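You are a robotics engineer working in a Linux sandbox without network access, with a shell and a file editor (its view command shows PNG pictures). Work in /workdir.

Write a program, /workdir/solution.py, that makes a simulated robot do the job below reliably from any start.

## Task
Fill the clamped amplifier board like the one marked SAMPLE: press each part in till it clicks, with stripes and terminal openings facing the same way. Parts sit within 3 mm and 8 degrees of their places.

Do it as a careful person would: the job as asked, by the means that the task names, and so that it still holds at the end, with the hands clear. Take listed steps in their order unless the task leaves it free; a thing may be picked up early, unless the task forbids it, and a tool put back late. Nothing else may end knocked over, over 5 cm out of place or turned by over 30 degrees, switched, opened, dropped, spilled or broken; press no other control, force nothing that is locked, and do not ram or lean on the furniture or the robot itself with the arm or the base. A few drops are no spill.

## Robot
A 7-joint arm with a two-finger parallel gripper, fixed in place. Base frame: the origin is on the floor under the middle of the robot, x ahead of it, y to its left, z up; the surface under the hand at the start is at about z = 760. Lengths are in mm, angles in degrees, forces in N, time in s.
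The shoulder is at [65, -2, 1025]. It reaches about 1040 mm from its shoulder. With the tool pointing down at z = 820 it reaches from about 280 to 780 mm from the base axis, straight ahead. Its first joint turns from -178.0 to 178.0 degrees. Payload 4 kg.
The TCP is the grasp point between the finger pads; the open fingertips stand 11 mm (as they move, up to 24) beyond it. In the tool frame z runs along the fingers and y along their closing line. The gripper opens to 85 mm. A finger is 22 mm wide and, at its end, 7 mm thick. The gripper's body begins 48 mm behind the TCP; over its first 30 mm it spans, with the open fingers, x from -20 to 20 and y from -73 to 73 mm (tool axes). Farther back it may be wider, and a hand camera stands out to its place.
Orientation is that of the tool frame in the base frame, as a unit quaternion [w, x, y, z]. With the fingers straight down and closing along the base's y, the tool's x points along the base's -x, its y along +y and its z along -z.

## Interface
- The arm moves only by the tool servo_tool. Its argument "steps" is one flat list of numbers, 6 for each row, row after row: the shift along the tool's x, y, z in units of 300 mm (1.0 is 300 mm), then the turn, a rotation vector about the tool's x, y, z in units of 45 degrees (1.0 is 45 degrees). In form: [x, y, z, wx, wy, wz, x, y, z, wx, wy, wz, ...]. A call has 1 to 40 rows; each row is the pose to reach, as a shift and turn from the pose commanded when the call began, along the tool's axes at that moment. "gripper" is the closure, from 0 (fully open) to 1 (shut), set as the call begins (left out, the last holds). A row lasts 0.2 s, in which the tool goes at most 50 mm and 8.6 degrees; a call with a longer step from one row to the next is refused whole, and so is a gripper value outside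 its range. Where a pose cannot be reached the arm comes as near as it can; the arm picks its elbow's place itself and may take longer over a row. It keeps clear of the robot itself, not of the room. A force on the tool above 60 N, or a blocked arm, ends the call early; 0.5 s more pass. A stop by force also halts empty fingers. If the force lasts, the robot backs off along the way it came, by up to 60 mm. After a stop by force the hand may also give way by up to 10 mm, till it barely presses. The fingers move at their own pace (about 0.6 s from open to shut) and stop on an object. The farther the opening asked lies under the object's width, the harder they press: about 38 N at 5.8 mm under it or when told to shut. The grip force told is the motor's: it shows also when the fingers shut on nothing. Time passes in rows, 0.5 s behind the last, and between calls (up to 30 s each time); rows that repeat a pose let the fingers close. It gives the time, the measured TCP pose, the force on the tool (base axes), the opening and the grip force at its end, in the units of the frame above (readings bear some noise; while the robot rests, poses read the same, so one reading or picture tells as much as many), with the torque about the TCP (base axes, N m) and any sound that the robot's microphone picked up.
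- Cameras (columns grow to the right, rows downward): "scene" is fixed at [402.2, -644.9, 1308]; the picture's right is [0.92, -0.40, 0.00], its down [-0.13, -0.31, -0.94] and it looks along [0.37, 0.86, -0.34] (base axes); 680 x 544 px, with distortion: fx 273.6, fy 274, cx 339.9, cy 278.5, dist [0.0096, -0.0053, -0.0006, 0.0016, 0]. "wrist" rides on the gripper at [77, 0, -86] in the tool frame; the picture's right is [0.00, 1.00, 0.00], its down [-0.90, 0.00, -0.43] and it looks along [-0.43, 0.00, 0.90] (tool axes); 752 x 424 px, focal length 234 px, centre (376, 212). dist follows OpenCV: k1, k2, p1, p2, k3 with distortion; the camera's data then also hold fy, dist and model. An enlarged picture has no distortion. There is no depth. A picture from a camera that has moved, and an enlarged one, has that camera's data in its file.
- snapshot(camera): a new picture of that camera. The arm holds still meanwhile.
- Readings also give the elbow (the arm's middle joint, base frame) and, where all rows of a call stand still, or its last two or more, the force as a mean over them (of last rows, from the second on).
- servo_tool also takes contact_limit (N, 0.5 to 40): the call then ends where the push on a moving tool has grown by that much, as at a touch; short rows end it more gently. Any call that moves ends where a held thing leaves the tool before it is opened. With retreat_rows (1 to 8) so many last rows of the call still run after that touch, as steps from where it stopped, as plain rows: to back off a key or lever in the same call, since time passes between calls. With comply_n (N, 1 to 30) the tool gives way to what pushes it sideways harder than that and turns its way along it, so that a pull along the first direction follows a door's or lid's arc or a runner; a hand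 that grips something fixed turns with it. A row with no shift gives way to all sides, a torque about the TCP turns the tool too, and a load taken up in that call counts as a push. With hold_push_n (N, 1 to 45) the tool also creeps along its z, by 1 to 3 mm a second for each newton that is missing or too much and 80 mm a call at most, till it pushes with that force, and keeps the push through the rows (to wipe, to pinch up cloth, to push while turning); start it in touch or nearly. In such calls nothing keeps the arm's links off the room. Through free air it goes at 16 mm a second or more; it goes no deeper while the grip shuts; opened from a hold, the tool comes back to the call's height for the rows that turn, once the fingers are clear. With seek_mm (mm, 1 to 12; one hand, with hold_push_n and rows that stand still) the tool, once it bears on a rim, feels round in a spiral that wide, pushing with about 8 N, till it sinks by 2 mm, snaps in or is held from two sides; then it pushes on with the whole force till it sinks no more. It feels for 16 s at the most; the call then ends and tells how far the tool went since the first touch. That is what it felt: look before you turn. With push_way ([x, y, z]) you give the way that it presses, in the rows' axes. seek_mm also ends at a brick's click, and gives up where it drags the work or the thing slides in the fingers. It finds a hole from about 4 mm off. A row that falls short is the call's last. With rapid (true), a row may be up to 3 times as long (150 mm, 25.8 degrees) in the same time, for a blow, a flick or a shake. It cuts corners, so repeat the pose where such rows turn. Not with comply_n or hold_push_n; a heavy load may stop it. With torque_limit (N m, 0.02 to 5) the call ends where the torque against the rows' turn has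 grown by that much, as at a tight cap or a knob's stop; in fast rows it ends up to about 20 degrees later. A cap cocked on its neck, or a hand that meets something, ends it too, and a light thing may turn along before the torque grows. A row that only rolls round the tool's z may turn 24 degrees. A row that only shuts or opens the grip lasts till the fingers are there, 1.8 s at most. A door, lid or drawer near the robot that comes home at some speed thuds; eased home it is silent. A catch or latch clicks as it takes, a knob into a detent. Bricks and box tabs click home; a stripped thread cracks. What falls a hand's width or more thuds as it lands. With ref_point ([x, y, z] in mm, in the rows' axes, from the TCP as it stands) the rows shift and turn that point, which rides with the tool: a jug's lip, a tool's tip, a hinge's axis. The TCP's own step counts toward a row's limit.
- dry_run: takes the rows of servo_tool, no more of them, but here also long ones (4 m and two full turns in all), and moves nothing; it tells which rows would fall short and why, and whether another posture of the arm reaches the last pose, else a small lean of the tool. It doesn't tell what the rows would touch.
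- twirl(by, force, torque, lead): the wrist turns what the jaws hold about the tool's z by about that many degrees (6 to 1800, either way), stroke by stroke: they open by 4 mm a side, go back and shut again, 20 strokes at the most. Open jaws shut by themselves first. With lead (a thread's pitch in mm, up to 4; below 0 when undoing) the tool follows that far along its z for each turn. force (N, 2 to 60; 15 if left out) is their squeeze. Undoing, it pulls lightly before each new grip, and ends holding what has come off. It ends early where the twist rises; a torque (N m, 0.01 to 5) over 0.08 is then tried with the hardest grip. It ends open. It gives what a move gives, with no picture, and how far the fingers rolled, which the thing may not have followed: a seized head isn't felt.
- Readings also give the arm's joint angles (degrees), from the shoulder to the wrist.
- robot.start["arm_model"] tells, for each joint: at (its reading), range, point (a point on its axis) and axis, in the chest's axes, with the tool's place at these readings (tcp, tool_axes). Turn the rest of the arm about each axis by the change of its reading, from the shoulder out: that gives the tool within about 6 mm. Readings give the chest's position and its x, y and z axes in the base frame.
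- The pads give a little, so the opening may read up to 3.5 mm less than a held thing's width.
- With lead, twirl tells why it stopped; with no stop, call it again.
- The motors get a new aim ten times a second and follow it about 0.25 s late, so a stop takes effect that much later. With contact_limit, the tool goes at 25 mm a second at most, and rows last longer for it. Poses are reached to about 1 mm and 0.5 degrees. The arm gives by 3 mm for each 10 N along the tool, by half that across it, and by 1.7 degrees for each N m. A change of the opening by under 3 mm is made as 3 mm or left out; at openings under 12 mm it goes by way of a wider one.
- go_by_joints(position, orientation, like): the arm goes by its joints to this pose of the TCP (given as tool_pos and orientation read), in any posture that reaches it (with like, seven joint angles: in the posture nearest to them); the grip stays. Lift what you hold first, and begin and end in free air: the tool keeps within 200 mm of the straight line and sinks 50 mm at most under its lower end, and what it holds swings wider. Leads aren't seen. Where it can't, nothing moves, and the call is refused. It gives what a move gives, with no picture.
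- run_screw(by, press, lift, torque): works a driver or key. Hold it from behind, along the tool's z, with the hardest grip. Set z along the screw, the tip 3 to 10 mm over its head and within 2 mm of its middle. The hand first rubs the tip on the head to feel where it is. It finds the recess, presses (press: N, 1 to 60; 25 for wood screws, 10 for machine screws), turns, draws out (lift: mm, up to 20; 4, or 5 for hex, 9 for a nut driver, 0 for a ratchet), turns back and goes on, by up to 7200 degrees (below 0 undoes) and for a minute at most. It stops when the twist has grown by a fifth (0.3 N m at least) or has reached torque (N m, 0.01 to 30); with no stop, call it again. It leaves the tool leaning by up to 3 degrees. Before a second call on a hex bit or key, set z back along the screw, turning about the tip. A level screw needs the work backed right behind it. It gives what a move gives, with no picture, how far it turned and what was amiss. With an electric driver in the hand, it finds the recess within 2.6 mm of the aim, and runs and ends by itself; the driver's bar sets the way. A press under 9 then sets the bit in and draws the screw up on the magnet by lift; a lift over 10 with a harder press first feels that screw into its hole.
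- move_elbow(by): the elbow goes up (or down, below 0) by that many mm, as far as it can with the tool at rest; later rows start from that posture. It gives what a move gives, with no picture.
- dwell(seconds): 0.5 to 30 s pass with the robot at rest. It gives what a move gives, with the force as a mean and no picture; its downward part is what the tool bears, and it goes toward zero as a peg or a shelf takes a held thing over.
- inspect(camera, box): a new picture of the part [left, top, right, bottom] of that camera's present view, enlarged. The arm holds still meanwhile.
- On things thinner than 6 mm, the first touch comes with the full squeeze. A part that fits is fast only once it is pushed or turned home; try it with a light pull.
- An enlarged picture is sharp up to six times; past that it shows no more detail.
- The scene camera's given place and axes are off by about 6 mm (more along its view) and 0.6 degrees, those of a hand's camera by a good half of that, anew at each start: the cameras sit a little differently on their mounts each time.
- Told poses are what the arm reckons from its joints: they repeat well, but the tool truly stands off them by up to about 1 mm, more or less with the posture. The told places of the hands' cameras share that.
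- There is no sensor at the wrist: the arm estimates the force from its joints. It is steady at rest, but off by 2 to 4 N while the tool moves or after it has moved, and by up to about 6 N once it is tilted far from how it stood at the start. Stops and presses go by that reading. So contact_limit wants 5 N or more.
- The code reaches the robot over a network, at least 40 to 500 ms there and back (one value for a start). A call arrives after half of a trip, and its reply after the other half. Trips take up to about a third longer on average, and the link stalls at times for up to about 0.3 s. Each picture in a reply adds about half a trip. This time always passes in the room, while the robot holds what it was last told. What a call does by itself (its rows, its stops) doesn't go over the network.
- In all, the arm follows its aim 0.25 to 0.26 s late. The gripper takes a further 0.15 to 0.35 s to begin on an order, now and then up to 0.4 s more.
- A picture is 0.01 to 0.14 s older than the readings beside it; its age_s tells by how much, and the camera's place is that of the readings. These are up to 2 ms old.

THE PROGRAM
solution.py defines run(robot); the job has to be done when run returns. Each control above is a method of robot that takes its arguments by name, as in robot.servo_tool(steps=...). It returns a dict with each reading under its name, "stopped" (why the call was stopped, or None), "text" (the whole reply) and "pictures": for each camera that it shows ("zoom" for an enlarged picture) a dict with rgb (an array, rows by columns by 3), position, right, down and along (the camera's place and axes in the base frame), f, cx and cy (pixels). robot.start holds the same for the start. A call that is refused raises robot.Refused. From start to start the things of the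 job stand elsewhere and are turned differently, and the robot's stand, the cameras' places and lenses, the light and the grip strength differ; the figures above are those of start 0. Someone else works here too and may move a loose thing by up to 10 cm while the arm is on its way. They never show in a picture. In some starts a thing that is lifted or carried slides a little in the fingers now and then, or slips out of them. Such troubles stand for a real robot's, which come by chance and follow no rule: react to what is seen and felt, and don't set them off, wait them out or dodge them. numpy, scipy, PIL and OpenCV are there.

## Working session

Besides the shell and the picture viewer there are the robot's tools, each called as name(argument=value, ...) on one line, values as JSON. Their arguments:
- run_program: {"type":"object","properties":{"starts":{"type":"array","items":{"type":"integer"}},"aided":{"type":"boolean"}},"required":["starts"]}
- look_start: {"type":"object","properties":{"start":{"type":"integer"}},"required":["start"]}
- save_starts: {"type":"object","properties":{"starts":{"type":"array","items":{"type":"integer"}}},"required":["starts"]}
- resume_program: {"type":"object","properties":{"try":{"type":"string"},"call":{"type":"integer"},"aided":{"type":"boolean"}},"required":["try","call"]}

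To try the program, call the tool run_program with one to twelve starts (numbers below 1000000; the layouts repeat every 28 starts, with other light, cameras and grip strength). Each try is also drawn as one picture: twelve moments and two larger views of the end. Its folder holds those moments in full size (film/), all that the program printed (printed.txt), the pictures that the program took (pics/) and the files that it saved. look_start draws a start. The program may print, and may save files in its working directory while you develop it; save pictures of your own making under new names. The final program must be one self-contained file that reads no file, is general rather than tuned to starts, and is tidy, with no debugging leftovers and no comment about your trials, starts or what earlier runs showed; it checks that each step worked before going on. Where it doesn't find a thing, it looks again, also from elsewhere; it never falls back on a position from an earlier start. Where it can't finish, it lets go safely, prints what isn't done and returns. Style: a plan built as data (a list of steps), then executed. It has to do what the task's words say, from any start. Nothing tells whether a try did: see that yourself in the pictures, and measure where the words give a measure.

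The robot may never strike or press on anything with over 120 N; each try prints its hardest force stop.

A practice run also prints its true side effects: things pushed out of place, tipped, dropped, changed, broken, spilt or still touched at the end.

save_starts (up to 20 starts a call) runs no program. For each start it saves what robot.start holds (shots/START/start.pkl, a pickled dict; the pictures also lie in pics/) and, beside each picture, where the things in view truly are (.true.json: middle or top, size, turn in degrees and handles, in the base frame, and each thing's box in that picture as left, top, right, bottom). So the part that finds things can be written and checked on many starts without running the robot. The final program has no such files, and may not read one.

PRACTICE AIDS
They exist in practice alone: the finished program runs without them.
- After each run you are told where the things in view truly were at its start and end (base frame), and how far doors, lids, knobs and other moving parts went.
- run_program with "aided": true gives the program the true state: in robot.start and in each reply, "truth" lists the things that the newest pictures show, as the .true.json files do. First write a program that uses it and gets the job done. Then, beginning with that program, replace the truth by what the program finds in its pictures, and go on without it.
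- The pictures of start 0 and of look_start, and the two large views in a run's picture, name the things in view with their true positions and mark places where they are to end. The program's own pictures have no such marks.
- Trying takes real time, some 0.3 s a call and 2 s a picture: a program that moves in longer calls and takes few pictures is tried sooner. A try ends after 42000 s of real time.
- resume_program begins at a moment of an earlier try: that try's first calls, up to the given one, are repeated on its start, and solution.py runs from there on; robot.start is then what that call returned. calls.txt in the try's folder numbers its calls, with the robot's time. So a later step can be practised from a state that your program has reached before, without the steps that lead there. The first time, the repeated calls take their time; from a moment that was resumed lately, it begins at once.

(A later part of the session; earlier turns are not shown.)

```bash
cd /workdir && cat src/p1_base.py src/p2_camera.py
```

```text
from contextlib import suppress
from functools import cache, cached_property, partial
from itertools import product

import cv2
import numpy as np
from scipy import ndimage
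from scipy.optimize import least_squares
from scipy.spatial import cKDTree
from scipy.spatial.transform import Rotation

# ---------------------------------------------------------------- geometry

X, Y, Z = np.eye(3)
DOWN = np.diag([-1.0, 1.0, -1.0])


class Trouble(Exception):
    """A step did not work out; the scene has to be looked at afresh."""


def rot(vector):
    """Rotation matrices from rotation vectors in degrees."""
    return Rotation.from_rotvec(np.radians(vector)).as_matrix()


def rotvec(matrix):
    return np.degrees(Rotation.from_matrix(matrix).as_rotvec())


def about(axis, degrees):
    return rot(np.multiply.outer(degrees, axis))


def unit(v):
    return v / np.maximum(np.linalg.norm(v, axis=-1, keepdims=True), 1e-9)


def wrap(degrees, period=360.0):
    return (degrees + period / 2) % period - period / 2


def heading(v):
    return np.degrees(np.arctan2(v[1], v[0]))


def angle(a, b):
    return np.degrees(np.arccos(np.clip(unit(a) @ unit(b), -1, 1)))


def shortest_turn(a, b):
    """Rotation vector that takes direction a to direction b."""
    return unit(np.cross(a, b)) * angle(a, b)


class Pose:
    """A rigid transform: origin p and axes R."""

    def __init__(self, p=(0, 0, 0), R=np.eye(3)):
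        self.p, self.R = np.array(p, float), np.array(R, float)

    def __matmul__(self, other):
        if isinstance(other, Pose):
            return Pose(self.p + self.R @ other.p, self.R @ other.R)
        return np.asarray(other, float) @ self.R.T + self.p

    def inv(self):
        return Pose(-self.R.T @ self.p, self.R.T)

    def shifted(self, shift):
        return Pose(self.p + shift, self.R)

    def nudged(self, step):
        """Shifted by step[:3] and turned about its own origin by step[3:], both in outer axes."""
        return Pose(self.p + step[:3], rot(step[3:]) @ self.R)

    def at_height(self, z):
        return Pose([*self.p[:2], z], self.R)


def angle_between(a, b):
    """By how many degrees two poses are turned against each other."""
    return np.degrees(np.arccos(np.clip(((a.R * b.R).sum() - 1) / 2, -1, 1)))


def tool_axes(yaw, lean=0.0):
    """Fingers down, camera toward yaw + 180; a positive lean lifts the camera's side."""
    return about(Z, yaw) @ about(Y, lean) @ DOWN


def swing_twist(R):
    """Splits a tool orientation into a tilt (rotation vector) and a yaw."""
    swing = shortest_turn(-Z, R[:, 2])
    return swing, heading((rot(-swing) @ R @ DOWN)[:, 0])


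# ---------------------------------------------------------------- arm


class Kinematics:
    """The arm's joint model, for telling beforehand which poses are within easy reach."""

    def __init__(self, start):
        model = start["arm_model"]
        chest = Pose(start["chest position"], np.array(start["chest axes"]).T)
        self.zero = np.array(model["at"])
        self.low, self.high = np.array(model["range"]).T
        self.points = chest @ model["point"]
        self.axes = unit(np.array(model["axis"]) @ chest.R.T)
        self.tool = chest @ Pose(model["tcp"], rot(rotvec(np.array(model["tool_axes"]).T)))

    def forward(self, joints):
        """The tool's pose and its Jacobian, with turns in degrees."""
        turns = rot(self.axes * (joints - self.zero)[:, None])
        R, p, axes, points = np.eye(3), np.zeros(3), [], []
        for turn, axis, point in zip(turns, self.axes, self.points):
            axes.append(R @ axis)
            points.append(p + R @ point)
            R = R @ turn
            p = points[-1] - R @ point
        tool, axes = Pose(p, R) @ self.tool, np.array(axes)
        return tool, np.hstack([np.radians(np.cross(axes, tool.p - points)), axes]).T

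    def follow(self, joints, poses):
        """Joint angles after tracking the poses, and the least margin to a limit on the way."""
        weight = np.array([0.2, 0.2, 0.2, 1, 1, 1])
        joints, margin = np.array(joints, float), np.inf
        for goal in poses:
            for _ in range(12):
                tool, jacobian = self.forward(joints)
                error = weight * np.r_[goal.p - tool.p, rotvec(goal.R @ tool.R.T)]
                if np.abs(error).max() < 0.1:
                    break
                J = weight[:, None] * jacobian
                inverse = J.T @ np.linalg.inv(J @ J.T + 0.003 * np.eye(6))
                step = inverse @ error
                joints = joints + step * min(1, 25 / np.abs(step).max())
            else:
                return joints, -np.inf
            room = np.minimum(joints - self.low, self.high - joints)
            margin = min(margin, room[:6].min(), joints[3] - 17, joints[5] - 6)
        return joints, min(margin, room[6] - 20)

    def seed(self, pose):
        """A rough elbow-up posture for the pose."""
        azimuth = heading(pose.p)
        return np.array([azimuth, 50, 0, 65, 0, 65, wrap(swing_twist(pose.R)[1] - azimuth + 180)])

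    def margin(self, *poses):
        """How many degrees the joints keep from their limits through these poses."""
        first = poses[0]
        joints = self.seed(first)
        return self.follow(joints, poses)[1]


def blend(a, b, laps=0, step=40.0, turn=7.5):
    """Poses along the straight way from a to b, with extra whole turns of the yaw."""
    (swing_a, yaw_a), (swing_b, yaw_b) = swing_twist(a.R), swing_twist(b.R)
    twist = wrap(yaw_b - yaw_a) + 360 * laps
    turning = abs(twist) + np.linalg.norm(swing_b - swing_a)
    count = int(np.ceil(max(1, np.linalg.norm(b.p - a.p) / step, turning / turn)))
    return [Pose(a.p + t * (b.p - a.p), rot(swing_a + t * (swing_b - swing_a)) @ tool_axes(yaw_a + t * twist))
            for t in np.arange(1, count + 1) / count]


SHORT = "it fell short"


class Arm:
    """Moves the tool along poses given in the base frame; `aim` is the pose that was last commanded."""

    def __init__(self, robot):
        self.robot = robot
        self.kinematics = Kinematics(robot.start)
        self.bias, self.clicks, self.touched = np.zeros(3), 0, False
        self.note(robot.start)
        self.aim, self.samples = self.pose, 1

    def note(self, reply):
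        w, x, y, z = reply["orientation"]
        self.pose = Pose(reply["tool_pos"] + self.bias, Rotation.from_quat([x, y, z, w]).as_matrix())
        self.joints = np.array(reply["joint angles"])
        self.opening = reply["opening"]
        self.clicks += any(sound in str(reply.get("heard")) for sound in ("snap", "click"))

    def adjust(self, seen):
        """Takes in the tool's pose as a picture's data tell it, which is finer than the readings."""
        self.bias += 0.1 * (seen.p - self.pose.p)
        self.pose = seen

    def run(self, poses, **options):
        """Runs the poses as rows; returns why that was stopped, or None."""
        for first in range(0, len(poses), 40):
            rows = [self.aim.inv() @ pose for pose in poses[first:first + 40]]
            steps = np.concatenate([np.r_[row.p / 300, rotvec(row.R) / 45] for row in rows])
            reply = self.robot.servo_tool(steps=steps.tolist(), **options)
            self.note(reply)
            self.aim = poses[first + len(rows) - 1]
            if reply["stopped"] or np.linalg.norm(self.aim.p - self.pose.p) > 8:
                self.aim, self.samples = self.pose, 0
                return reply["stopped"] or SHORT
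        return None

    def way(self, goal, step=40.0):
        """Rows straight to the goal, turning the way round that the wrist allows."""
        twist = wrap(swing_twist(goal.R)[1] - swing_twist(self.aim.R)[1])
        options = []
        for laps in (0, -np.sign(twist)):
            rows = blend(self.aim, goal, laps, step)
            joints, margin = self.kinematics.follow(self.joints, rows[:-1:2] + rows[-1:])
            options.append((abs(joints[6]) + 500 * (margin < -30), rows))
            if options[-1][0] < 155:
                break
        return min(options, key=lambda option: option[0])[1]

    def settle(self):
        """In free air the readings tell what pose is commanded."""
        error = np.r_[self.pose.p - self.aim.p, rotvec(self.pose.R @ self.aim.R.T)]
        self.samples = 1 if np.abs(error).max() > 1.6 else min(self.samples + 1, 4)
        self.aim = self.aim.nudged(error / self.samples)

    def move(self, goal, route=None, **options):
        """Goes through free air, straight or by the rows that `route` makes for the goal."""
        for _ in range(2):
            stopped = self.run((route or self.way)(goal) + [goal] * 2, **options)
            if stopped != SHORT:
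                break
        if stopped:
            raise Trouble(f"the arm was stopped on its way: {stopped}")
        self.settle()

    def lower(self, goal, past=0.0, limit=6.0, up=Z):
        """Goes down to `past` mm beyond the goal, or to a touch; returns the height left above the goal."""
        start = (self.aim.p - goal.p) @ up
        heights = np.r_[np.arange(start - 3, 9, -3), np.arange(min(start - 1, 8), -past, -1.0), -past]
        self.touched = bool(self.run([goal.shifted(height * up) for height in heights], contact_limit=limit))
        left = (self.pose.p - goal.p) @ up
        if self.touched:
            self.aim = goal.shifted(left * up)
        return left

    def rise(self, height):
        """Goes straight up, gently at first."""
        steps = [z for z in (2, 5, 10, 18, 30, 55, 80, 110) if z < height] + [height]
        stopped = self.run([self.aim.shifted(z * Z) for z in steps])
        if stopped not in (None, SHORT):
            raise Trouble(f"the arm could not rise: {stopped}")

    def push(self, force):
        """Presses straight on, and at last a little harder still."""
        clicks = self.clicks
        self.run([self.aim] * 10, hold_push_n=force)
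        if self.clicks == clicks:
            self.run([self.aim.shifted(-depth * Z) for depth in (1, 2, 2, 2)])

    def seek(self, force):
        """Feels round for an opening underneath and pushes down into it."""
        self.run([self.aim] * 2, hold_push_n=force, seek_mm=3, push_way=(-self.aim.R[2]).tolist())
        self.aim, self.samples = self.pose, 0

    def open_to(self, opening):
        self.run([self.aim], gripper=closure(opening))

    def raise_elbow(self):
        if abs(self.joints[2]) > 25:
            self.note(self.robot.move_elbow(by=150))

    def unwind(self, point):
        """Takes up the plain elbow-up posture, with the fingers down at that point."""
        home = Pose(point, tool_axes(heading(point) + 180))
        joints = self.kinematics.follow(self.kinematics.seed(home), [home])[0]
        x, y, z, w = Rotation.from_matrix(home.R).as_quat().tolist()
        self.note(self.robot.go_by_joints(position=home.p.tolist(), orientation=[w, x, y, z], like=joints.tolist()))
        self.aim, self.samples = self.pose, 0


def closure(opening):
    """The gripper's setting for an opening."""
    return float(np.clip(1 - (opening - 0.4) / 85, 0, 1))


# ---------------------------------------------------------------- pictures

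MOUNT = Pose([76.8, 0, -85.9], about(Y, -25.5) @ about(Z, 90))
WIDTH, HEIGHT, FOCAL = 752, 424, 234.0
PAINTS = ["red", "blue", "yellow", "orange", "green", "purple", "dark", "grey", "white", "metal", "pin", "any"]
HUES = {"red": (358, 13), "blue": (212, 18), "yellow": (48, 13), "orange": (22, 13), "green": (135, 40),
        "purple": (270, 26)}


def sample(image, uv, border=0.0):
    """Bilinear image values at picture coordinates of any shape."""
    flat = np.nan_to_num(uv.reshape(-1, 2) - 0.5, nan=-9).clip(-9, 9999).astype(np.float32)
    count = len(flat)
    grid = np.zeros((count // 1000 + 1, 1000, 2), np.float32)
    grid.reshape(-1, 2)[:count] = flat
    values = cv2.remap(image, grid, None, cv2.INTER_LINEAR, borderValue=(border,) * 4)
    return values.reshape(-1, *image.shape[2:])[:count].reshape(uv.shape[:-1] + image.shape[2:])


def blur(image, sigma):
    return cv2.GaussianBlur(image, (0, 0), sigma)


def disc(radius):
    span = np.arange(-int(radius), int(radius) + 1)
    return (np.hypot(*np.meshgrid(span, span)) <= radius + 0.3).astype(np.uint8)


def morph(mask, operation, radius):
    return cv2.morphologyEx(mask.astype(np.uint8), operation, disc(radius)) > 0


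def ramp(values, zero, one):
    return np.clip((values - zero) / (one - zero), 0, 1)


def pink(rgb):
    r, g, b = np.moveaxis(rgb + 1.0, -1, 0)
    return (r > 1.12 * g) & (b > g + 0.15 * (r - g)) & (b < 1.05 * r) & (g > 0.55 * r) & (r > 60)


def crimson(rgb):
    r, g, b = np.moveaxis(rgb + 1.0, -1, 0)
    return (r > 1.4 * g) & (r > 1.35 * b) & (r > 45) & ~pink(rgb)


class View:
    """A picture with its camera's place, and the maps that are made from it."""

    def __init__(self, picture, correction=Pose(), balance=1.0):
        axes = np.array([picture["right"], picture["down"], picture["along"]]).T
        told = Pose(picture["position"], rot(rotvec(axes)))
        self.pose, self.tool = told @ correction, told @ MOUNT.inv()
        self.f, self.centre = picture["f"], np.array([picture["cx"], picture["cy"]])
        self.raw = picture["rgb"]
        rgb = self.raw * balance
        self.rgb = (rgb * 185 / max(np.percentile(rgb[::4, ::4].max(-1), 75), 30)).astype(np.float32)
        self.size = np.array(rgb.shape[1::-1])

    def project(self, points, pose=None):
        pose = pose or self.pose
        local = (points - pose.p) @ pose.R
        return local[..., :2] / np.maximum(local[..., 2:], 1e-3) * self.f + self.centre

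    def rays(self, uv):
        flat = (uv - self.centre) / self.f
        return np.concatenate([flat, np.ones_like(flat[..., :1])], -1) @ self.pose.R.T

    def ground(self, uv, z):
        """Where the rays through these pixels meet the level z."""
        rays = self.rays(uv)
        return self.pose.p + rays * ((z - self.pose.p[2]) / np.minimum(rays[..., 2:], -1e-3))

    def inside(self, uv, rim=2):
        return ((uv > rim) & (uv < self.size - rim)).all(-1)

    def scale(self, point):
        """Pixels per mm at that point."""
        return self.f / max((point - self.pose.p) @ self.pose.R[:, 2], 1.0)

    def furnish(self, blocks, target):
        """Notes for each pixel which known block it shows, how far that is off, and its paint."""
        self.zoom = self.scale(target)
        rays = self.rays(np.indices(self.size // 2).T * 2.0 + 1)
        depth, owner = np.full(rays.shape[:2], 3000, np.float32), np.zeros(rays.shape[:2], np.uint8)
        for number, block in enumerate(blocks, 1):
            uv = self.project(block.corners()) / 2
            (left, top), (right, bottom) = np.clip([uv.min(0), uv.max(0) + 2], 0, self.size // 2).astype(int)
            window = np.s_[top:bottom, left:right]
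            reach = block.hit(self.pose.p, rays[window])
            owner[window][reach < depth[window]] = number
            depth[window] = np.minimum(depth[window], reach)
        self.depth, self.owner = (image.repeat(2, 0).repeat(2, 1) for image in (depth, owner))
        self.backdrops = ["dark"] + [block.paint for block in blocks]
        return self

    def backdrop(self, *names):
        """Where known blocks with one of these paints show, unless parts hide them."""
        return np.isin(self.backdrops, names)[self.owner]

    def hidden(self, points):
        """Whether known blocks stand between the camera and the points."""
        u, v = np.moveaxis(np.clip(self.project(points), 0, self.size - 1).astype(int), -1, 0)
        return self.depth[v, u] < (points - self.pose.p) @ self.pose.R[:, 2] - 2.5

    def shows(self, points, rim=2):
        return self.inside(self.project(points), rim) & ~self.hidden(points)

    @cached_property
    def tone(self):
        return blur(np.log(self.rgb + 12), max(0.7, 0.13 * self.zoom))

    @cached_property
    def slopes(self):
        """The strength of the picture's edges against its grain, and twice their normals' angle."""
        smooth = blur(self.tone, max(0.7, 0.13 * self.zoom))
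        across, down = cv2.Sobel(smooth, -1, 1, 0), cv2.Sobel(smooth, -1, 0, 1)
        xx, xy, yy = (across * across).sum(-1), (across * down).sum(-1), (down * down).sum(-1)
        size = np.sqrt(xx + yy)
        return size / (np.median(size[::3, ::3]) + 0.03 / max(1, 0.2 * self.zoom)), np.arctan2(2 * xy, xx - yy)

    @cached_property
    def edges(self):
        """Edge directions as double-angle vectors, spread widely and narrowly."""
        size, double = self.slopes
        pixels = np.indices(self.size).T + 0.5
        step = np.stack([np.cos(double / 2), np.sin(double / 2)], -1)
        ridge = (size > sample(size, pixels + step)) & (size >= sample(size, pixels - step))
        strength = ridge * ramp(size, 1.1, 3.5) * ~self.backdrop("hand")
        lines = (strength[..., None] * np.stack([np.cos(double), np.sin(double)], -1)).astype(np.float32)
        maps = []
        for sigma in (1.3 * self.zoom, max(1.0, 0.4 * self.zoom)):
            spread = blur(lines, sigma) * np.float32(2.5 * sigma)
            maps.append(spread / np.maximum(np.linalg.norm(spread, axis=-1, keepdims=True), 1))
        return np.array(maps, np.float16)

    @cached_property
    def bluish(self):
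        """How much bluer than the table round about a pixel is, from 0 to 1."""
        smooth = blur(self.rgb + 12, 0.9 * self.zoom)
        blue = np.log(smooth[..., 2] / smooth[..., 0])
        table = (np.abs(blue) < 0.16) & (smooth[..., 1] > 95) & self.backdrop("table")
        coded = np.clip(128 + 600 * np.where(table, blue, 0.02), 0, 255).astype(np.uint8)
        around = (cv2.medianBlur(coded, min(int(48 * self.zoom) | 1, 251)) - 128.0) / 600
        return ramp(blue - around, 0.01, 0.05).astype(np.float16)

    @cached_property
    def bare(self):
        """Where the bare foam shows, or the bare table: a wide, plain stretch that reaches the furniture."""
        smooth = blur(self.rgb, 1.5)
        walls = morph(self.slopes[0] > 1.9, cv2.MORPH_CLOSE, 2)
        count, labels = cv2.connectedComponents((~walls).astype(np.uint8), connectivity=4)
        table = self.backdrop("table") & ~walls
        gap = cv2.distanceTransform(self.backdrop("table", "hand").astype(np.uint8), cv2.DIST_L2, 3)
        area, border = (np.bincount(labels[mask], None, count) / self.zoom ** 2
                        for mask in (table, table & (gap < 12 * self.zoom)))
        wide = (area > 600) & ((border > 150) | (area == area.max()))
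        neutral = (smooth.max(-1) < 1.2 * smooth.min(-1)) & (smooth[..., 1] > 65)
        bare = (wide[labels] & ~walls & neutral & (self.bluish < 0.9)) | (pink(smooth) & self.backdrop("foam"))
        return ~morph(morph(~bare, cv2.MORPH_OPEN, min(2.2 * self.zoom, 9)), cv2.MORPH_ERODE, 2)

    @cached_property
    def paints(self):
        """For each paint: 100 where it stands out from the backdrop, 0 where it tells nothing, -100 where absent."""
        hue, saturation, value = cv2.split(cv2.cvtColor(blur(self.rgb, 0.8), cv2.COLOR_RGB2HSV))
        vivid = ramp(saturation, 0.24, 0.4) * ramp(value, 15, 35)
        match = {name: vivid * ramp(np.abs(wrap(hue - middle)), 1.4 * width, 0.8 * width)
                 for name, (middle, width) in HUES.items()}
        neutral = ramp(saturation, 0.36, 0.2) * ~pink(self.rgb)
        match["dark"] = ramp(value, 125, 85) * ramp(saturation * value, 45, 25)
        match["metal"] = neutral * ramp(value, 35, 65)
        match["grey"] = match["metal"] * np.maximum(self.bluish, self.backdrop("foam", "red"))
        match["white"] = match["pin"] = neutral * ramp(value, 70, 130)
        match["any"] = 1 - vivid * ramp(value, 60, 100) * ~pink(self.rgb)
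        maps = []
        for name in PAINTS:
            news = np.where(self.backdrop(name), 0.15, 1.0)
            if name not in HUES:
                news = np.where(self.backdrop("dark"), np.minimum(news, 0.5), news)
                news = np.where(self.bare, 0.5 if name == "grey" else -0.3, news)
            news = {"any": 0.3 + 0.4 * news, "pin": 0}.get(name, news)
            maps.append((100 * (match[name] * (1 + news) - 1)).astype(np.int8))
        return np.stack(maps, -1)

    def patches(self, paint, size):
        """How much of a paint shows within about `size` mm of each pixel, from 0 to 1."""
        return blur(self.paints[..., PAINTS.index(paint)].clip(0) * np.float32(0.01), size * self.zoom)
```

```bash
cd /workdir && cat src/p3_shapes.py src/p3b_hand.py
```

```text
# ---------------------------------------------------------------- shapes of the parts

PIN = 6.0
PIN_WIDTH = 1.4
SHARP, OUTLINE = 0, 1


class Box:
    """A solid block between two corners, given in a frame."""

    def __init__(self, frame, low, high, paint=""):
        low, high = np.array(low, float), np.array(high, float)
        self.pose, self.half, self.paint = frame @ Pose((low + high) / 2), np.abs(high - low) / 2, paint

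    def corners(self):
        return self.pose @ (self.half * (np.indices((2, 2, 2)).reshape(3, -1).T * 2 - 1))

    def distance(self, points):
        """Distance of the points from the block, negative inside it."""
        gap = np.abs(self.pose.inv() @ points) - self.half
        return np.linalg.norm(np.maximum(gap, 0), axis=-1) + np.minimum(gap.max(-1), 0)

    def hit(self, origin, rays):
        """After how many of their own lengths the rays enter the block."""
        start, slope = self.pose.inv() @ origin, 1 / (rays @ self.pose.R + 1e-9)
        middle, span = -start * slope, self.half * np.abs(slope)
        enter, leave = (middle - span).max(-1), (middle + span).min(-1)
        return np.where((enter < leave) & (enter > 0), enter, np.inf)

    def top(self):
        return self.pose.p[2] + self.half[2]


def rectangle(width, depth, z=0.0):
    return np.array([[-1, -1, 0], [1, -1, 0], [1, 1, 0], [-1, 1, 0]]) * [width / 2, depth / 2, 0] + z * Z


def circle(radius, sides, z=0.0):
    return radius * about(Z, np.arange(sides) * 360 / sides) @ X + z * Z


def spread(length, pitch):
    """Evenly spread fractions of a length, about a pitch apart."""
    count = max(1, int(round(length / pitch)))
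    return (np.arange(count) + 0.5) / count


class Shape:
    """Sample points on a thing's painted faces and on its edges.

    skin rows: point, normal, area, paint.
    edge rows: point, tangent, both faces' normals, SHARP or OUTLINE, weight, and a gate with its limit:
    the sample is hidden by the thing itself unless the cosine between gate and line of sight exceeds the limit.
    """

    def __init__(self, pitch):
        self.pitch, self.skin, self.edges = pitch, [], []

    def dot(self, point, normal, area, paint):
        name = paint(point, normal) if callable(paint) else paint
        self.skin.append([*point, *normal, area, PAINTS.index(name)])

    def line(self, a, b, normal, other, kind=SHARP, weight=1.0, gate=Z, limit=-2.0):
        a, b = np.array(a, float), np.array(b, float)
        length = np.linalg.norm(b - a)
        steps = spread(length, self.pitch)
        for t in steps:
            self.edges.append([*(a + t * (b - a)), *((b - a) / length), *normal, *other, kind,
                               weight * length / len(steps), *gate, limit])

    def mark(self, corners, normal, weight=1.0):
        """The border of a mark on a flat face."""
        for a, b in zip(corners, np.roll(corners, -1, 0)):
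            self.line(a, b, normal, normal, weight=weight)

    def block_edges(self, low, high, bevel=0.2):
        middle, half = np.add(low, high) / 2, np.subtract(high, low) / 2
        for axis in range(3):
            along, one, two = np.roll(np.eye(3), -axis, 0)
            for a, b in ((one, two), (one, -two), (-one, two), (-one, -two)):
                centre = middle + (a + b) * (half - bevel)
                self.line(centre - along * half, centre + along * half, a, b)

    def block_faces(self, low, high, paint):
        middle, size = np.add(low, high) / 2, np.subtract(high, low)
        for axis in range(3):
            normal, one, two = np.roll(np.eye(3), -axis, 0)
            across, along = spread(size @ one, self.pitch) - 0.5, spread(size @ two, self.pitch) - 0.5
            area = (size @ one) * (size @ two) / len(across) / len(along)
            for side, s, t in product((-1, 1), across, along):
                self.dot(middle + size * (side * normal / 2 + s * one + t * two), side * normal, area, paint)

    def ring(self, radius, z, first, second, weight=1.0):
        """A circular edge between two faces whose normals are given as (outward, upward)."""
        sides = max(8, int(2 * np.pi * radius / self.pitch))
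        for out in circle(1, sides):
            self.edges.append([*(out * radius + z * Z), -out[1], out[0], 0, *(first[0] * out + first[1] * Z),
                               *(second[0] * out + second[1] * Z), SHARP, weight * 2 * np.pi * radius / sides, *Z, -2])

    def lathe(self, profile, paint):
        """A round body from its (radius, height) profile, given from the bottom up."""
        profile = np.array(profile, float)
        normals = unit(np.diff(profile, axis=0)[:, ::-1] * [1, -1])
        for (radius, z), first, second in zip(profile[1:-1], normals, normals[1:]):
            self.ring(radius, z, first, second)
        for a, b, normal in zip(profile, profile[1:], normals):
            length = np.linalg.norm(b - a)
            steps = spread(length, self.pitch)
            for radius, z in a + steps[:, None] * (b - a):
                sides = max(3, int(round(2 * np.pi * radius / self.pitch)))
                for out in circle(1, sides):
                    area = 2 * np.pi * radius / sides * length / len(steps)
                    self.dot(out * radius + z * Z, normal[0] * out + normal[1] * Z, area, paint)
            if normal[0] > 0.9:
                outs = circle(1, 48 if self.pitch < 2 else 16)
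                for before, out, after in zip(np.roll(outs, 1, 0), outs, np.roll(outs, -1, 0)):
                    self.line(out * a[0] + a[1] * Z, out * b[0] + b[1] * Z, unit(before + out), unit(out + after),
                              OUTLINE)

    def pin(self, x, width, shade):
        """A pin under a body that reaches about `shade` mm beyond it."""
        corners, length, weight = rectangle(width, PIN_WIDTH), PIN - 1, 3.0 if self.pitch < 2 else 1.5
        for top, corner in product(np.arange(4) * length / 4, corners):
            at = corner + [x, 0, -top]
            self.line(at, at - length / 4 * Z, X * np.sign(corner), Y * np.sign(corner), OUTLINE, weight, -Z,
                      -np.sin(np.arctan((top + 0.3) / shade)))
        for depth in (0.55 * length, 0.85 * length) if self.pitch < 2 else ():
            self.dot([x, 0, -depth], -Z, 40, "pin")
        tip = corners + [x, 0, -length]
        for a, b in zip(tip, np.roll(tip, -1, 0)):
            self.line(a, b, unit(np.cross(b - a, Z)), -Z, OUTLINE, weight, -Z, -np.sin(np.arctan(length / shade)))

    def finish(self):
        self.skin = np.array(self.skin, np.float32).reshape(-1, 8)
        self.edges = np.array(self.edges, np.float32)
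        return self


class Kind:
    """A kind of part. Its frame: origin under the body's middle, z up, x along its row of pins."""

    def __init__(self, name, style, size, paint, spacing=0.0, pin_width=PIN_WIDTH):
        self.name, self.style, self.paint, self.spacing, self.pin_width = name, style, paint, spacing, pin_width
        self.size = np.array(size, float)
        self.width, self.depth, self.height = size
        self.low, self.high = self.size * [-0.5, -0.5, 0], self.size * [0.5, 0.5, 1]
        self.round = style in ("can", "choke", "knob")
        self.keyed = style in ("can", "terminal")
        self.pin = PIN if spacing else 0.0
        self.middle = Z * self.height / 2
        self.rough, self.fine = self.build(max(2.5, self.width / 7)), self.build(1.0)
        base = circle(self.width / 2, 16) if self.round else rectangle(self.width, self.depth)
        self.body = np.vstack([base, base + self.height * Z])
        self.tips = np.array([[x, 0, -self.pin] for x in (-spacing / 2, spacing / 2)])
        self.hull = np.vstack([self.body, self.tips])
        self.cloud = np.vstack([self.hull, self.tips * [1, 1, 0.5]] + [base + t * self.height * Z for t in (0.25, 0.5, 0.75)])
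        self.points = np.vstack([self.fine.skin[:, :3]] + [self.tips * [1, 1, t] for t in (0.2, 0.4, 0.75, 1)])
        rolls = np.arange(0, 360, 10 if self.round and spacing else 180)
        turns = np.concatenate([about(Z, rolls), about(X, 180) @ about(Z, rolls)])
        if abs(self.depth - self.height) < 4 and not self.round:
            turns = np.concatenate([turns, about(X, 90) @ turns])
        slips = np.arange(-6, 6.1, 1) if style == "fins" else [0]
        self.twins = [Pose(self.middle + slip * X, turn) @ Pose(-self.middle) for turn in turns for slip in slips]

    def build(self, pitch):
        shape = Shape(pitch)
        getattr(self, "build_" + self.style)(shape)
        for x in (-self.spacing / 2, self.spacing / 2) if self.spacing else ():
            shape.pin(x, self.pin_width, (self.width + self.depth) / 4)
        return shape.finish()

    def chamfered(self, chamfer):
        radius, top = self.width / 2, self.height
        return [(0, 0), (radius - chamfer, 0), (radius, chamfer), (radius, top - chamfer), (radius - chamfer, top),
                (0, top)]

    def build_block(self, shape):
        shape.block_edges(self.low, self.high)
        shape.block_faces(self.low, self.high, self.paint)

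    def build_terminal(self, shape):
        """A block with two brass screws on top and two openings toward -y."""
        def paint(point, normal):
            near = abs(abs(point[0]) - 5) < 2.4
            if near and normal[2] > 0.5 and abs(point[1]) < 2.4:
                return "yellow"
            return "dark" if near and normal[1] < -0.5 and 2 < point[2] < 8 else "grey"
        shape.block_edges(self.low, self.high)
        shape.block_faces(self.low, self.high, paint)
        for x in (-5, 5):
            shape.mark(circle(2.4, 8, self.height) + x * X, Z)
            shape.mark(rectangle(5, 6)[:, [0, 2, 1]] + [x, -self.depth / 2, 5], -Y)

    def build_can(self, shape):
        """A sleeved cylinder with a bare top and a white stripe toward +x."""
        radius, stripe = self.width / 2, 28.0
        lid = 0.82 * radius - 1

        def paint(point, normal):
            if normal[2] > 0.9 and np.hypot(*point[:2]) < lid:
                return "metal"
            return "white" if normal[2] > -0.9 and abs(heading(point)) < stripe else self.paint
        shape.lathe(self.chamfered(0.2 + radius / 14), paint)
        shape.ring(lid, self.height, (0, 1), (0, 1))
        for out in about(Z, np.array([-stripe, stripe])) @ X:
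            shape.line(out * radius + Z, out * radius + Z * (self.height - 1), out, out, weight=1.5)
            shape.line(out * lid + Z * self.height, out * (radius - 0.4) + Z * self.height, Z, Z, weight=4.0)

    def build_choke(self, shape):
        """Copper windings between two dark flanges."""
        radius, top, flange = self.width / 2, self.height, 3.0
        shape.lathe([(0, 0), (radius, 0), (radius, flange), (radius, top - flange), (radius, top), (0, top)],
                    lambda point, normal: "orange" if flange < point[2] < top - flange else "dark")

    def build_knob(self, shape):
        """A ribbed cylinder with a bore underneath."""
        def paint(point, normal):
            if normal[2] < -0.9 and np.hypot(*point[:2]) < 3:
                return "dark"
            return "grey" if abs(normal[2]) > 0.9 else "any"
        shape.lathe(self.chamfered(1.0), paint)
        shape.ring(3.4, 0, (0, -1), (0, -1), weight=2.0)

    def build_fins(self, shape):
        """A base plate with eight fins across it."""
        plate, fin = 4.0, 1.6
        pitch = (self.width - fin) / 7

        def paint(point, normal):
            aside = abs(wrap(point[0] - pitch / 2, pitch))
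            if point[2] < plate or abs(normal[0]) > 0.5 or (shape.pitch < 2 and aside < 0.7):
                return "metal"
            return "dark" if shape.pitch < 2 and aside > 1.7 else "any"
        shape.block_faces(self.low, self.high, paint)
        shape.block_edges(self.low, [*self.high[:2], plate], bevel=0)
        shape.edges = [edge for edge in shape.edges if edge[2] < plate - 0.2]
        for x, side in product(np.linspace(-1, 1, 8) * (self.width - fin) / 2, (-1, 1)):
            at = np.array([x + side * fin / 2, self.depth / 2, self.height])
            outer = abs(at[0]) > self.width / 2 - 0.1
            weight = 1.0 if outer else 0.3
            shape.line(at * [1, -1, 1], at, Z, side * X if outer else Z, weight=weight)
            for way in (-1, 1):
                top = at * [1, way, 1]
                shape.line([*top[:2], plate], top, way * Y, side * X if outer else way * Y, weight=weight)

    def squared(self, R, normal):
        """The nearest axes with which the part lies flat against a plane with that normal."""
        own = normal @ R
        if self.round and abs(own[2]) < 0.7:
            flat = unit(own * [1, 1, 0])
        else:
            flat = np.sign(own) * (np.abs(own) == np.abs(own).max())
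        return rot(shortest_turn(R @ flat, normal)) @ R

    def rests(self):
        """The ways it can lie or stand, before turning about the vertical."""
        rolls = {"can": range(0, 360, 45), "choke": (0, 45, 90, 135), "knob": (0,), "terminal": (0, 90, 180)}
        lying = [about(X, 90) @ about(Z, roll) for roll in rolls.get(self.style, (0, 90))]
        return np.array(lying + [np.eye(3), about(X, 180)])


RED_FUSE = Kind("red fuse", "block", (19, 5, 12), "red", 9.2, 5.2)
BLUE_FUSE = Kind("blue fuse", "block", (19, 5, 12), "blue", 9.2, 5.2)
FILM = Kind("film capacitor", "block", (18, 10, 15), "yellow", 11)
RELAY = Kind("relay", "block", (20, 16, 16), "orange", 12)
TERMINAL = Kind("terminal block", "terminal", (20, 12, 15), "grey", 10)
GREEN_CAN = Kind("green capacitor", "can", (13, 13, 20), "green", 5.2)
PURPLE_CAN = Kind("purple capacitor", "can", (13, 13, 20), "purple", 5.2)
BIG_CAN = Kind("large capacitor", "can", (25, 25, 35.2), "dark", 10)
CHOKE = Kind("choke", "choke", (18, 18, 18.2), "orange", 8)
HEAT_SINK = Kind("heat sink", "fins", (40, 22, 29), "metal", 24)
KNOB = Kind("knob", "knob", (16, 16, 16), "grey")
KINDS = [RED_FUSE, BLUE_FUSE, FILM, RELAY, GREEN_CAN, PURPLE_CAN, CHOKE, BIG_CAN, HEAT_SINK, TERMINAL, KNOB]


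class Place:
    """A place on the board's drawing, and the kinds of parts that fit its holes."""

    def __init__(self, name, x, y, *kinds):
        self.name, self.at, self.kinds = name, Pose([x, y, KNOB_SEAT if KNOB in kinds else 0]), kinds


KNOB_SEAT = 10.5
FUSES, SLIM_CANS = (RED_FUSE, BLUE_FUSE), (GREEN_CAN, PURPLE_CAN)
PLACES = [Place("C1", -82, 45, BIG_CAN), Place("C2", -42, 45, BIG_CAN), Place("HS1", 7, 45, HEAT_SINK),
          Place("L1", 54, 45, CHOKE), Place("L2", 86, 45, CHOKE),
          Place("F1", -88, 3, *FUSES), Place("F2", -60, 3, *FUSES),
          Place("C3", -33, 3, *SLIM_CANS), Place("C5", -9, 3, *SLIM_CANS), Place("C6", 15, 3, *SLIM_CANS),
          Place("C4", 39, 3, *SLIM_CANS), Place("C7", 64, 3, FILM), Place("C8", 90, 3, FILM),
          Place("J1", -86, -40, TERMINAL), Place("K1", -50, -40, RELAY), Place("K2", -14, -40, RELAY),
          Place("J2", 22, -40, TERMINAL), Place("VOL", 56, -40, KNOB), Place("BASS", 88, -40, KNOB)]
HOLES = np.array([place.at.p + tip * [1, 1, 0] for place in PLACES if KNOB not in place.kinds
                  for tip in place.kinds[0].tips])


# ---------------------------------------------------------------- the hand's shape

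FINGER = 11.0
PAD = 34.0


def tip_reach(opening):
    """How far the fingertips stand beyond the TCP."""
    return np.sqrt(57.15 ** 2 - (opening / 2 - 6) ** 2) - 34.2


def finger_blocks(opening):
    """Corners of the blocks that make up both fingers, in the tool frame."""
    half, tip = opening / 2, tip_reach(opening)
    blocks = [([-FINGER, half, tip - 38], [FINGER, half + 7, tip]),
              ([-8, half + 7, tip - 40], [8, half + 13, tip - 7]),
              ([-15, max(0, half - 10), -50], [15, half + 29, tip - 38])]
    return [(np.multiply(low, [1, side, 1]), np.multiply(high, [1, side, 1])) for low, high in blocks for side in (-1, 1)]


def palm_blocks(opening):
    """Corners of the blocks that make up the hand's body, its camera and the wrist."""
    side = max(opening / 2 + 52, 50)
    return [([-21, -side, -80], [21, side, -46]), ([-40, -45, -135], [40, 45, -74]),
            ([-54, -25, -115], [-28, 25, -76]), ([40, -17, -114], [90, 17, -77]), ([60, -17, -114], [98, 17, -92]),
            ([-48, -48, -165], [80, 48, -128]), ([-50, -50, -340], [50, 50, -160])]


def hand_boxes(tool, opening):
    return [Box(tool, low, high, "hand") for low, high in finger_blocks(opening) + palm_blocks(opening)[:1]]


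def surface(blocks, pitch):
    """Points on the blocks' faces, each followed by its face's normal."""
    rows = []
    for low, high in blocks:
        low, high = np.minimum(low, high), np.maximum(low, high)
        lines = [np.linspace(a, b, int(np.ceil((b - a) / pitch)) + 1) for a, b in zip(low, high)]
        for axis, (side, level) in product(range(3), ((-1, low), (1, high))):
            face = np.meshgrid(*lines[:axis], level[axis], *lines[axis + 1:])
            points = np.stack(face, -1).reshape(-1, 3)
            rows.append(np.hstack([points, np.tile(side * np.eye(3)[axis], (len(points), 1))]))
    return np.vstack(rows)


@cache
def hand_surfaces(opening):
    """The surfaces of the fingers' ends, and of the rest of the hand."""
    blocks = finger_blocks(opening)
    return surface(blocks[:4], 2.0), surface(blocks[4:] + palm_blocks(opening), 12.0)


def undersides(R, opening):
    """Points of both surfaces that face down when the tool has these axes, from the TCP."""
    return [rows[rows[:, 3:] @ R[2] < -0.05, :3] @ R.T for rows in hand_surfaces(round(opening))]
```

```bash
cd /workdir && cat src/p4_fit.py src/p5_bench.py
```

```text
# ---------------------------------------------------------------- fitting shapes to pictures


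def edge_sight(edges, facing):
    """Which edge samples show, and which lie on the outline; facing gives cosines with the way to the camera."""
    first, second = facing(edges[:, 6:9]), facing(edges[:, 9:12])
    outline = first * second < 0
    shown = np.where(edges[:, 12] == OUTLINE, outline, np.maximum(first, second) > 0.12 * ~outline)
    return shown & (facing(edges[:, 14:17]) > edges[:, 17]), outline


def edge_offsets(view, edges, pose, reach):
    """Finds the picture's edges near a shape's own: points, picture normals, offsets in mm and weights."""
    way = unit(pose.inv() @ view.pose.p - edges[:, :3])
    shown, outline = edge_sight(edges, lambda columns: (way * columns).sum(1))
    points = pose @ edges[:, :3]
    uv = view.project(points)
    along = view.project(points + edges[:, 3:6] @ pose.R.T) - uv
    scale = view.scale(pose.p)
    shown &= view.inside(uv, reach * scale + 3) & ~view.hidden(points) & (np.hypot(*along.T) > 0.25 * scale)
    points, uv, along = points[shown], uv[shown], unit(along[shown])
    normal = along[:, ::-1] * [1, -1]
    step = max(0.5, reach * scale / 10)
    offsets = np.arange(-12, 13) * step
    spots = uv[:, None] + offsets[:, None] * normal[:, None]
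    profile = sum(sample(view.tone, spots + side * along[:, None]) for side in (-0.3 * scale, 0, 0.3 * scale)) / 3
    gap = max(1, int(round(1.0 / step)))
    slope = np.zeros(profile.shape[:2])
    slope[:, gap:-gap] = np.linalg.norm(profile[:, 2 * gap:] - profile[:, :-2 * gap], axis=-1)
    peak = (slope > np.roll(slope, 1, 1)) & (slope >= np.roll(slope, -1, 1))
    peak[:, :gap + 1] = peak[:, -gap - 1:] = False
    worth = peak * slope / (slope + 0.15) * np.exp(-(offsets / scale / reach) ** 2)
    best = worth.argmax(1).clip(1, len(offsets) - 2)
    before, here, after = (slope[np.arange(len(best)), best + k] for k in (-1, 0, 1))
    found = offsets[best] + step * (0.5 * (before - after) / np.minimum(before - 2 * here + after, -1e-6)).clip(-1, 1)
    weight = edges[shown, 13] * np.where(outline[shown], 1.0, 0.6)
    return points, normal, found / scale, weight, (worth.max(1) > 0) * here ** 2 / (here ** 2 + 0.07 ** 2)


def refine(shape, pose, views, slack=(3, 3, 3, 15, 15, 15), axes=np.eye(3), pivot=Z * 0, reaches=(1.5, 1, 0.7, 0.5, 0.5)):
    """Pulls a shape onto the edges in the pictures; slack is the doubt in its shifts and turns along the axes.

    Returns the pose and the share of its edges that were found.
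    """
    start, stiffness, share = pose, np.kron(np.eye(2), axes.T) / np.array(slack, float)[:, None], 0.0
    for reach in reaches:
        centre = pose @ pivot
        rows = [stiffness]
        sides = [stiffness @ np.r_[start @ pivot - centre, rotvec(start.R @ pose.R.T)]]
        found = total = 1e-6
        for view in views:
            points, normal, offset, weight, strength = edge_offsets(view, shape.edges, pose, reach)
            base = view.project(points)
            slopes = np.stack([((view.project(points + 0.1 * axis) - base) * normal).sum(1) for axis in np.eye(3)], 1)
            slopes /= 0.1 * view.scale(pose.p)
            trust = strength / (1 + (offset / (0.4 * reach)) ** 2)
            root = np.sqrt(weight * trust / 4) / (0.4 * reach)
            rows.append(root[:, None] * np.hstack([slopes, np.radians(np.cross(points - centre, slopes))]))
            sides.append(root * offset)
            found += (weight * strength * np.exp(-(offset / 0.6) ** 2)).sum()
            total += weight.sum()
        step = np.linalg.lstsq(np.vstack(rows), np.concatenate(sides), rcond=None)[0]
        pose, share = Pose(centre, pose.R).nudged(step) @ Pose(-pivot), found / total * (total > 1)
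    return pose, share


def align(views, part):
    """Shifts each camera by the little that makes its picture agree with the others about the part."""
    for view in views:
        sight = rot(shortest_turn(Z, view.pose.p - part.centre))
        pose = refine(part.kind.fine, part.pose, [view], (0.7, 0.7, 0.01, 0.01, 0.01, 0.01), sight)[0]
        view.pose = view.pose.shifted(part.pose.p - pose.p)


def rate(shape, R, p, views, narrow=False):
    """How well a shape explains the pictures in each of many poses.

    Returns the evidence, for comparing these poses, and the match, which is near 1 for a true find.
    """
    skin, edges = shape.skin, shape.edges
    R, paint = R.astype(np.float32), skin[:, 7].astype(int)
    sums = np.zeros((6, len(R)))
    for view in views:
        axes = view.pose.R.T.astype(np.float32) @ R
        origin = ((p - view.pose.p) @ view.pose.R).astype(np.float32)
        way = -unit(((origin + axes @ skin[:, :3].mean(0))[:, None] @ axes)[:, 0])

        def pixels(pose, point):
            x, y, z = ((axes[:, k] @ point.T + origin[:, k, None])[pose] for k in range(3))
            x, y = x / z, y / z
            u, v = (x * view.f + view.centre[0]).astype(int), (y * view.f + view.centre[1]).astype(int)
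            within = (u >= 0) & (u < view.size[0]) & (v >= 0) & (v < view.size[1])
            index = (v * view.size[0] + u) * within
            return x, y, index, within & (view.depth.ravel()[index] > z - 2.5)

        facing = way @ skin[:, 3:6].T
        which = np.nonzero(facing > 0.15)
        _, _, index, shown = pixels(which, skin[:, :3])
        weight = facing[which] * skin[which[1], 6]
        value = 0.01 * view.paints.reshape(-1, len(PAINTS))[index, paint[which[1]]]
        sums[:3] += [np.bincount(which[0], weight * term, len(R)) for term in (shown * value, shown, 1)]

        which = np.nonzero(edge_sight(edges, lambda columns: way @ columns.T)[0])
        x, y, index, shown = pixels(which, edges[:, :3])
        along_x, along_y, along_z = ((axes[:, k] @ edges[:, 3:6].T)[which] for k in range(3))
        du, dv = along_x - x * along_z, along_y - y * along_z
        length = np.hypot(du, dv) + 1e-6
        cos, sin = view.edges[int(narrow)].reshape(-1, 2)[index].T
        value = np.maximum(((dv * dv - du * du) * cos - 2 * du * dv * sin) / length ** 2, -0.2)
        weight = edges[which[1], 13] * np.minimum(length, 1)
        sums[3:] += [np.bincount(which[0], weight * term, len(R)) for term in (shown * value, shown, 1)]
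    painted, seen_area, area, lined, seen_length, length = sums + 1e-6
    evidence = (painted * 0.15 + lined - 0.25 * seen_length) / len(views)
    return evidence, 0.4 * painted / (0.75 * seen_area + 0.25 * area) + 0.8 * lined / (0.75 * seen_length + 0.25 * length)


def judge(kind, poses, views):
    """Evidence and match for each of a few poses of a part."""
    return rate(kind.fine, np.array([pose.R for pose in poses]), np.array([pose.p for pose in poses]), views, True)


def fit_in_hand(kind, hold, view):
    """How a part sits between the fingers, given how it was taken: it may have slid up or down, or swivelled.

    One picture does not tell how far off the part is, so that is left as it was.
    """
    taken = view.tool @ hold
    side, centre = view.tool.R[:, 1], taken @ kind.middle
    sight = unit(view.pose.p - centre)
    axes = np.column_stack([unit(np.cross(side, sight)), side, unit(sight - side * (sight @ side))])
    slide, turn = np.reshape(np.meshgrid(np.arange(-9, 9.1, 1.5), range(-30, 31, 6)), (2, -1))
    R = about(side, turn) @ taken.R
    p = centre + np.outer(slide, Z) - R @ kind.middle
    best = rate(kind.fine, R, p, [view])[0].argmax()
    (kept, share), (slid, other) = (
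        refine(kind.fine, pose, [view], (0.5, 0.1, 0.01, 0.01, swivel, 0.01), axes, kind.middle)
        for pose, swivel in ((taken, 0.2), (Pose(p[best], R[best]), 2.0)))
    return view.tool.inv() @ (slid if other > share + 0.15 else kept)


# ---------------------------------------------------------------- the bench and the parts on it

BOARD_LEVEL, FOAM_LEVEL, PLATE_LEVEL = 21.6, 14.0, 5.0
BOARD_SIZE, FOAM_SIZE = (210.0, 140.0), (236.0, 173.0)
SURE, LIKELY = 0.62, 0.3


class Relief:
    """Heights of things on a 1 mm grid that lies along the board's axes."""

    CORNER, SIZE = np.array([-480, -400]), np.array([1240, 860])

    def __init__(self, frame, heights):
        self.frame, self.heights = frame, np.full(self.SIZE[::-1], heights, np.float32)

    def copy(self):
        return Relief(self.frame, self.heights)

    def cells(self, points):
        flat = (points[..., :2] - self.frame.p[:2]) @ self.frame.R[:2, :2] - self.CORNER
        return np.clip(np.round(flat).astype(int), 0, self.SIZE - 1)

    def at(self, points):
        cells = self.cells(points)
        return self.heights[cells[..., 1], cells[..., 0]]

    def add_block(self, block):
        cover = np.zeros(self.heights.shape, np.uint8)
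        cv2.fillConvexPoly(cover, cv2.convexHull(self.cells(block.corners()).astype(np.int32)), 1)
        np.maximum(self.heights, block.top(), out=self.heights, where=cover > 0)

    def add_points(self, points):
        for shift in rectangle(0.8, 0.8):
            cells = self.cells(points + shift)
            np.maximum.at(self.heights, (cells[:, 1], cells[:, 0]), points[:, 2])

    def add_part(self, part):
        self.add_points(part.pose @ part.kind.points)

    def grown(self, radius):
        """With all things wider by that many mm, or narrower."""
        return Relief(self.frame, (cv2.dilate if radius > 0 else cv2.erode)(self.heights, disc(abs(radius))))


class Part:
    """A part as last seen; `origin` tells who put it there: None, or the name of the move."""

    def __init__(self, kind, pose, score=1.0, origin=None):
        self.kind, self.score, self.origin = kind, score, origin
        self.put(pose)

    def put(self, pose):
        self.pose, self.centre, self.box = pose, pose @ self.kind.middle, Box(pose, self.kind.low, self.kind.high)
        self.upright = pose.R[2, 2] > 0.9

    def overlaps(self, other):
        return min(self.box.distance(other.centre), other.box.distance(self.centre)) < 1.5


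class Bench:
    """What is known of the furniture round the board."""

    def __init__(self, board, foam, edge):
        self.board, self.table = board, board.p[2] - BOARD_LEVEL
        self.base = board.at_height(self.table)
        self.foam = foam.at_height(self.table + FOAM_LEVEL)
        self.edge = edge
        half = np.array(FOAM_SIZE) / 2
        self.blocks = [Box(self.base, [-700, edge, -30], [900, 600, 0], "table"),
                       Box(self.foam, [*-half, -FOAM_LEVEL], [*half, 0], "foam"),
                       Box(self.base, [-118, -95, 0], [118, 73, PLATE_LEVEL], "dark"),
                       Box(self.base, [-113, -50, 0], [113, 50, BOARD_LEVEL - 0.3], "dark"),
                       Box(self.base, [-100, -65, 0], [100, 65, BOARD_LEVEL - 0.3], "dark"),
                       Box(board, [-105, -70, -1.6], [105, 70, 0], "red")]
        self.relief = Relief(board, self.table)
        for block in self.blocks[1:]:
            self.relief.add_block(block)
        self.support = self.relief.grown(-2)
        self.pots = [Box(board @ Pose([x, y, 0]), [-r, -r, 0], [r, r, top], "metal")
                     for x, y in ((56, -40), (88, -40)) for r, top in ((7, 9), (3, 20.5))]

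    def on_foam(self, point, rim=0):
        return (np.abs((self.foam.inv() @ point)[:2]) < np.divide(FOAM_SIZE, 2) + rim).all()

    def on_board(self, point):
        return (np.abs((self.board.inv() @ point)[:2]) < np.divide(BOARD_SIZE, 2)).all()

    def may_hold(self, part):
        """Whether the part's pins may be wedged in the foam."""
        pinned = part.kind.pin > 0 and part.pose.R[2, 2] > 0.6 and not part.origin
        return bool(pinned) and any(self.on_foam(tip, 3) for tip in part.pose @ part.kind.tips)

    def drop(self, kind, R, centres):
        """Origins of a part that is let down onto the furniture with these axes over these points."""
        hull = (kind.cloud - kind.middle) @ np.swapaxes(R, 1, 2) + centres[:, None]
        ground = self.support.at(hull)
        gaps, sunk = ground - hull[..., 2], (R[:, 2, 2] > 0.9) & (ground.max(1) > self.table + 10)
        gaps[:, kind.cloud[:, 2] < 0] -= 99 * sunk[:, None]
        return centres + gaps.max(1)[:, None] * Z - R @ kind.middle

    def spots(self, kind, views, low, high):
        """Places between two corners of the board's frame where the part's main paint shows, best first."""
        points = self.base @ (np.stack(np.meshgrid(*map(np.arange, low, high, (2, 2))), -1) @ np.eye(2, 3))
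        points[..., 2] = self.support.at(points) + kind.depth * 0.65
        votes = count = 0
        for view in views:
            shown = view.shows(points)
            votes += shown * sample(view.patches(kind.paint, 0.25 * kind.depth), view.project(points))
            count += shown
        votes = votes / (count + 0.5)
        votes -= 0.8 * blur(votes, 0.3 * kind.width) * (kind is HEAT_SINK)
        peaks = (votes == ndimage.maximum_filter(votes, int(kind.depth / 2) | 3)) & (votes > 0.08)
        return points[peaks][np.argsort(-votes[peaks])][:30]

    def guesses(self, kind, spot, views):
        """Scores, axes and origins of the likeliest ways in which the part may rest near a spot."""
        rests = kind.rests()
        if self.support.at(spot + circle(kind.width / 2, 8)).max() < self.table + 10 and kind.pin:
            rests = rests[rests[:, 2, 2] < 0.9]
        R = (about(Z, np.arange(0, 360, 20))[:, None] @ rests).reshape(-1, 3, 3)
        shifts = np.vstack([circle(0.2 * kind.width, 4), np.zeros(3)])
        R, centres = R.repeat(len(shifts), 0), np.tile(spot + shifts, (len(R), 1))
        p = self.drop(kind, R, centres)
        scores = rate(kind.rough, R, p, views)[0]
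        chosen = []
        for index in np.argsort(-scores)[:150]:
            if all(np.trace(R[index].T @ R[other]) < 2.2 for other in chosen) and len(chosen) < 6:
                chosen.append(index)
        return scores[chosen], R[chosen], p[chosen]

    def climb(self, kind, R, p, views, count=60):
        """Improves several poses at once by random steps; returns the best part."""
        rng = np.random.default_rng(0)
        for size in (1.0, 0.8, 0.6, 0.45, 0.3, 0.2):
            noise = rng.normal(size=(len(R), count, 6)) * size
            noise[:, :count // 2, 2:4] = noise[:, 0] = 0
            leaning = rot((noise[..., 2:5] * [16, 16, 12]).reshape(-1, 3))
            rolled = about(Z, noise[..., 5].ravel() * 25 * kind.round)
            axes = leaning @ R.repeat(count, 0) @ rolled
            centres = (p + R @ kind.middle).repeat(count, 0) + noise[..., :2].reshape(-1, 2) @ np.eye(2, 3) * 3
            origins = self.drop(kind, axes, centres)
            scores = rate(kind.rough, axes, origins, views, size < 0.5)[0].reshape(len(R), count)
            best = scores.argmax(1) + count * np.arange(len(R))
            best = best[np.argsort(-scores.max(1))][:6 if size > 0.7 else 3]
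            R, p = axes[best], origins[best]
        return self.polish(kind, [Pose(*pair) for pair in zip(p, R)], views)

    def settled(self, kind, pose):
        """The nearest pose in which the part rests flat."""
        R = kind.squared(pose.R, Z)
        return Pose(self.drop(kind, R[None], (pose @ kind.middle)[None])[0], R)

    def polish(self, kind, poses, views):
        """Fits the poses and their look-alikes to the edges; returns the best as a part."""
        def best(options):
            R, p = np.array([pose.R for pose in options]), np.array([pose.p for pose in options])
            evidence, match = rate(kind.fine, R, p, views, True)
            afloat = np.abs(self.drop(kind, R, p + R @ kind.middle) - p)[:, 2] - 0.6 * kind.pin * (R[:, 2, 2] > 0.9)
            askew = np.array([angle_between(pose, self.settled(kind, pose)) for pose in options])
            level = np.array([np.ptp(self.relief.at(pose @ kind.hull)) < 1 for pose in options])
            doubt = (0.3 * ramp(afloat, 1, 5) + 0.04 * (R[:, 2, 2] < -0.7)
                     + ramp(askew, 0.5, 2) * np.where(level & (askew < 11) & (R[:, 2, 2] < 0.9), 0.3, 0.06))
            index = (evidence - doubt * np.abs(evidence)).argmax()
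            return options[index], match[index] - doubt[index]

        def fits(pose):
            flat = self.settled(kind, pose)
            rolling = kind.round and abs(flat.R[2, 2]) < 0.5
            axes = about(Z, heading(flat.R[:, 2]))
            return [refine(kind.fine, pose, views, pivot=kind.middle)[0],
                    refine(kind.fine, flat, views, (3, 3, 0.1, 15 if rolling else 0.01, 0.01, 15), axes, kind.middle)[0]]
        pose, _ = best(poses + [fit for pose in poses for fit in fits(pose)])
        twin, _ = best([pose @ twin for twin in kind.twins])
        pose, score = best([pose, twin, *fits(twin)])
        return Part(kind, pose, score)

    def find(self, wanted, views, low, high, known=()):
        """All that looks like one of the wanted kinds between two corners of the board's frame, best first."""
        found = []
        for kind in (kind for kind in KINDS if kind in wanted):
            leads, mine, count = [], [], wanted.count(kind)
            for spot in self.spots(kind, views, low, high):
                near = nearest(views, spot)
                if len(near) > 1 and all(part.box.distance(spot) > 1 for part in [*known, *found] if part.score > SURE):
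                    leads.append((near, *self.guesses(kind, spot, near)))
            leads.sort(key=lambda lead: -lead[1][0])
            for near, scores, R, p in leads:
                sure = [part for part in mine if part.score > SURE]
                if len(sure) >= count and scores[0] < 0.85 * leads[count - 1][1][0]:
                    break
                if not any(map(Part(kind, Pose(p[0], R[0])).overlaps, sure)):
                    part = self.climb(kind, R, p, near)
                    if not any(part.overlaps(other) and other.score > part.score for other in mine):
                        mine = [other for other in mine if not part.overlaps(other)] + [part]
            found += mine
        return sorted((part for part in found if part.score > LIKELY), key=lambda part: -part.score)


def nearest(views, spot):
    """The pictures that show a spot largest."""
    return sorted((view for view in views if view.shows(spot, 15)), key=lambda view: -view.scale(spot))[:5]
```

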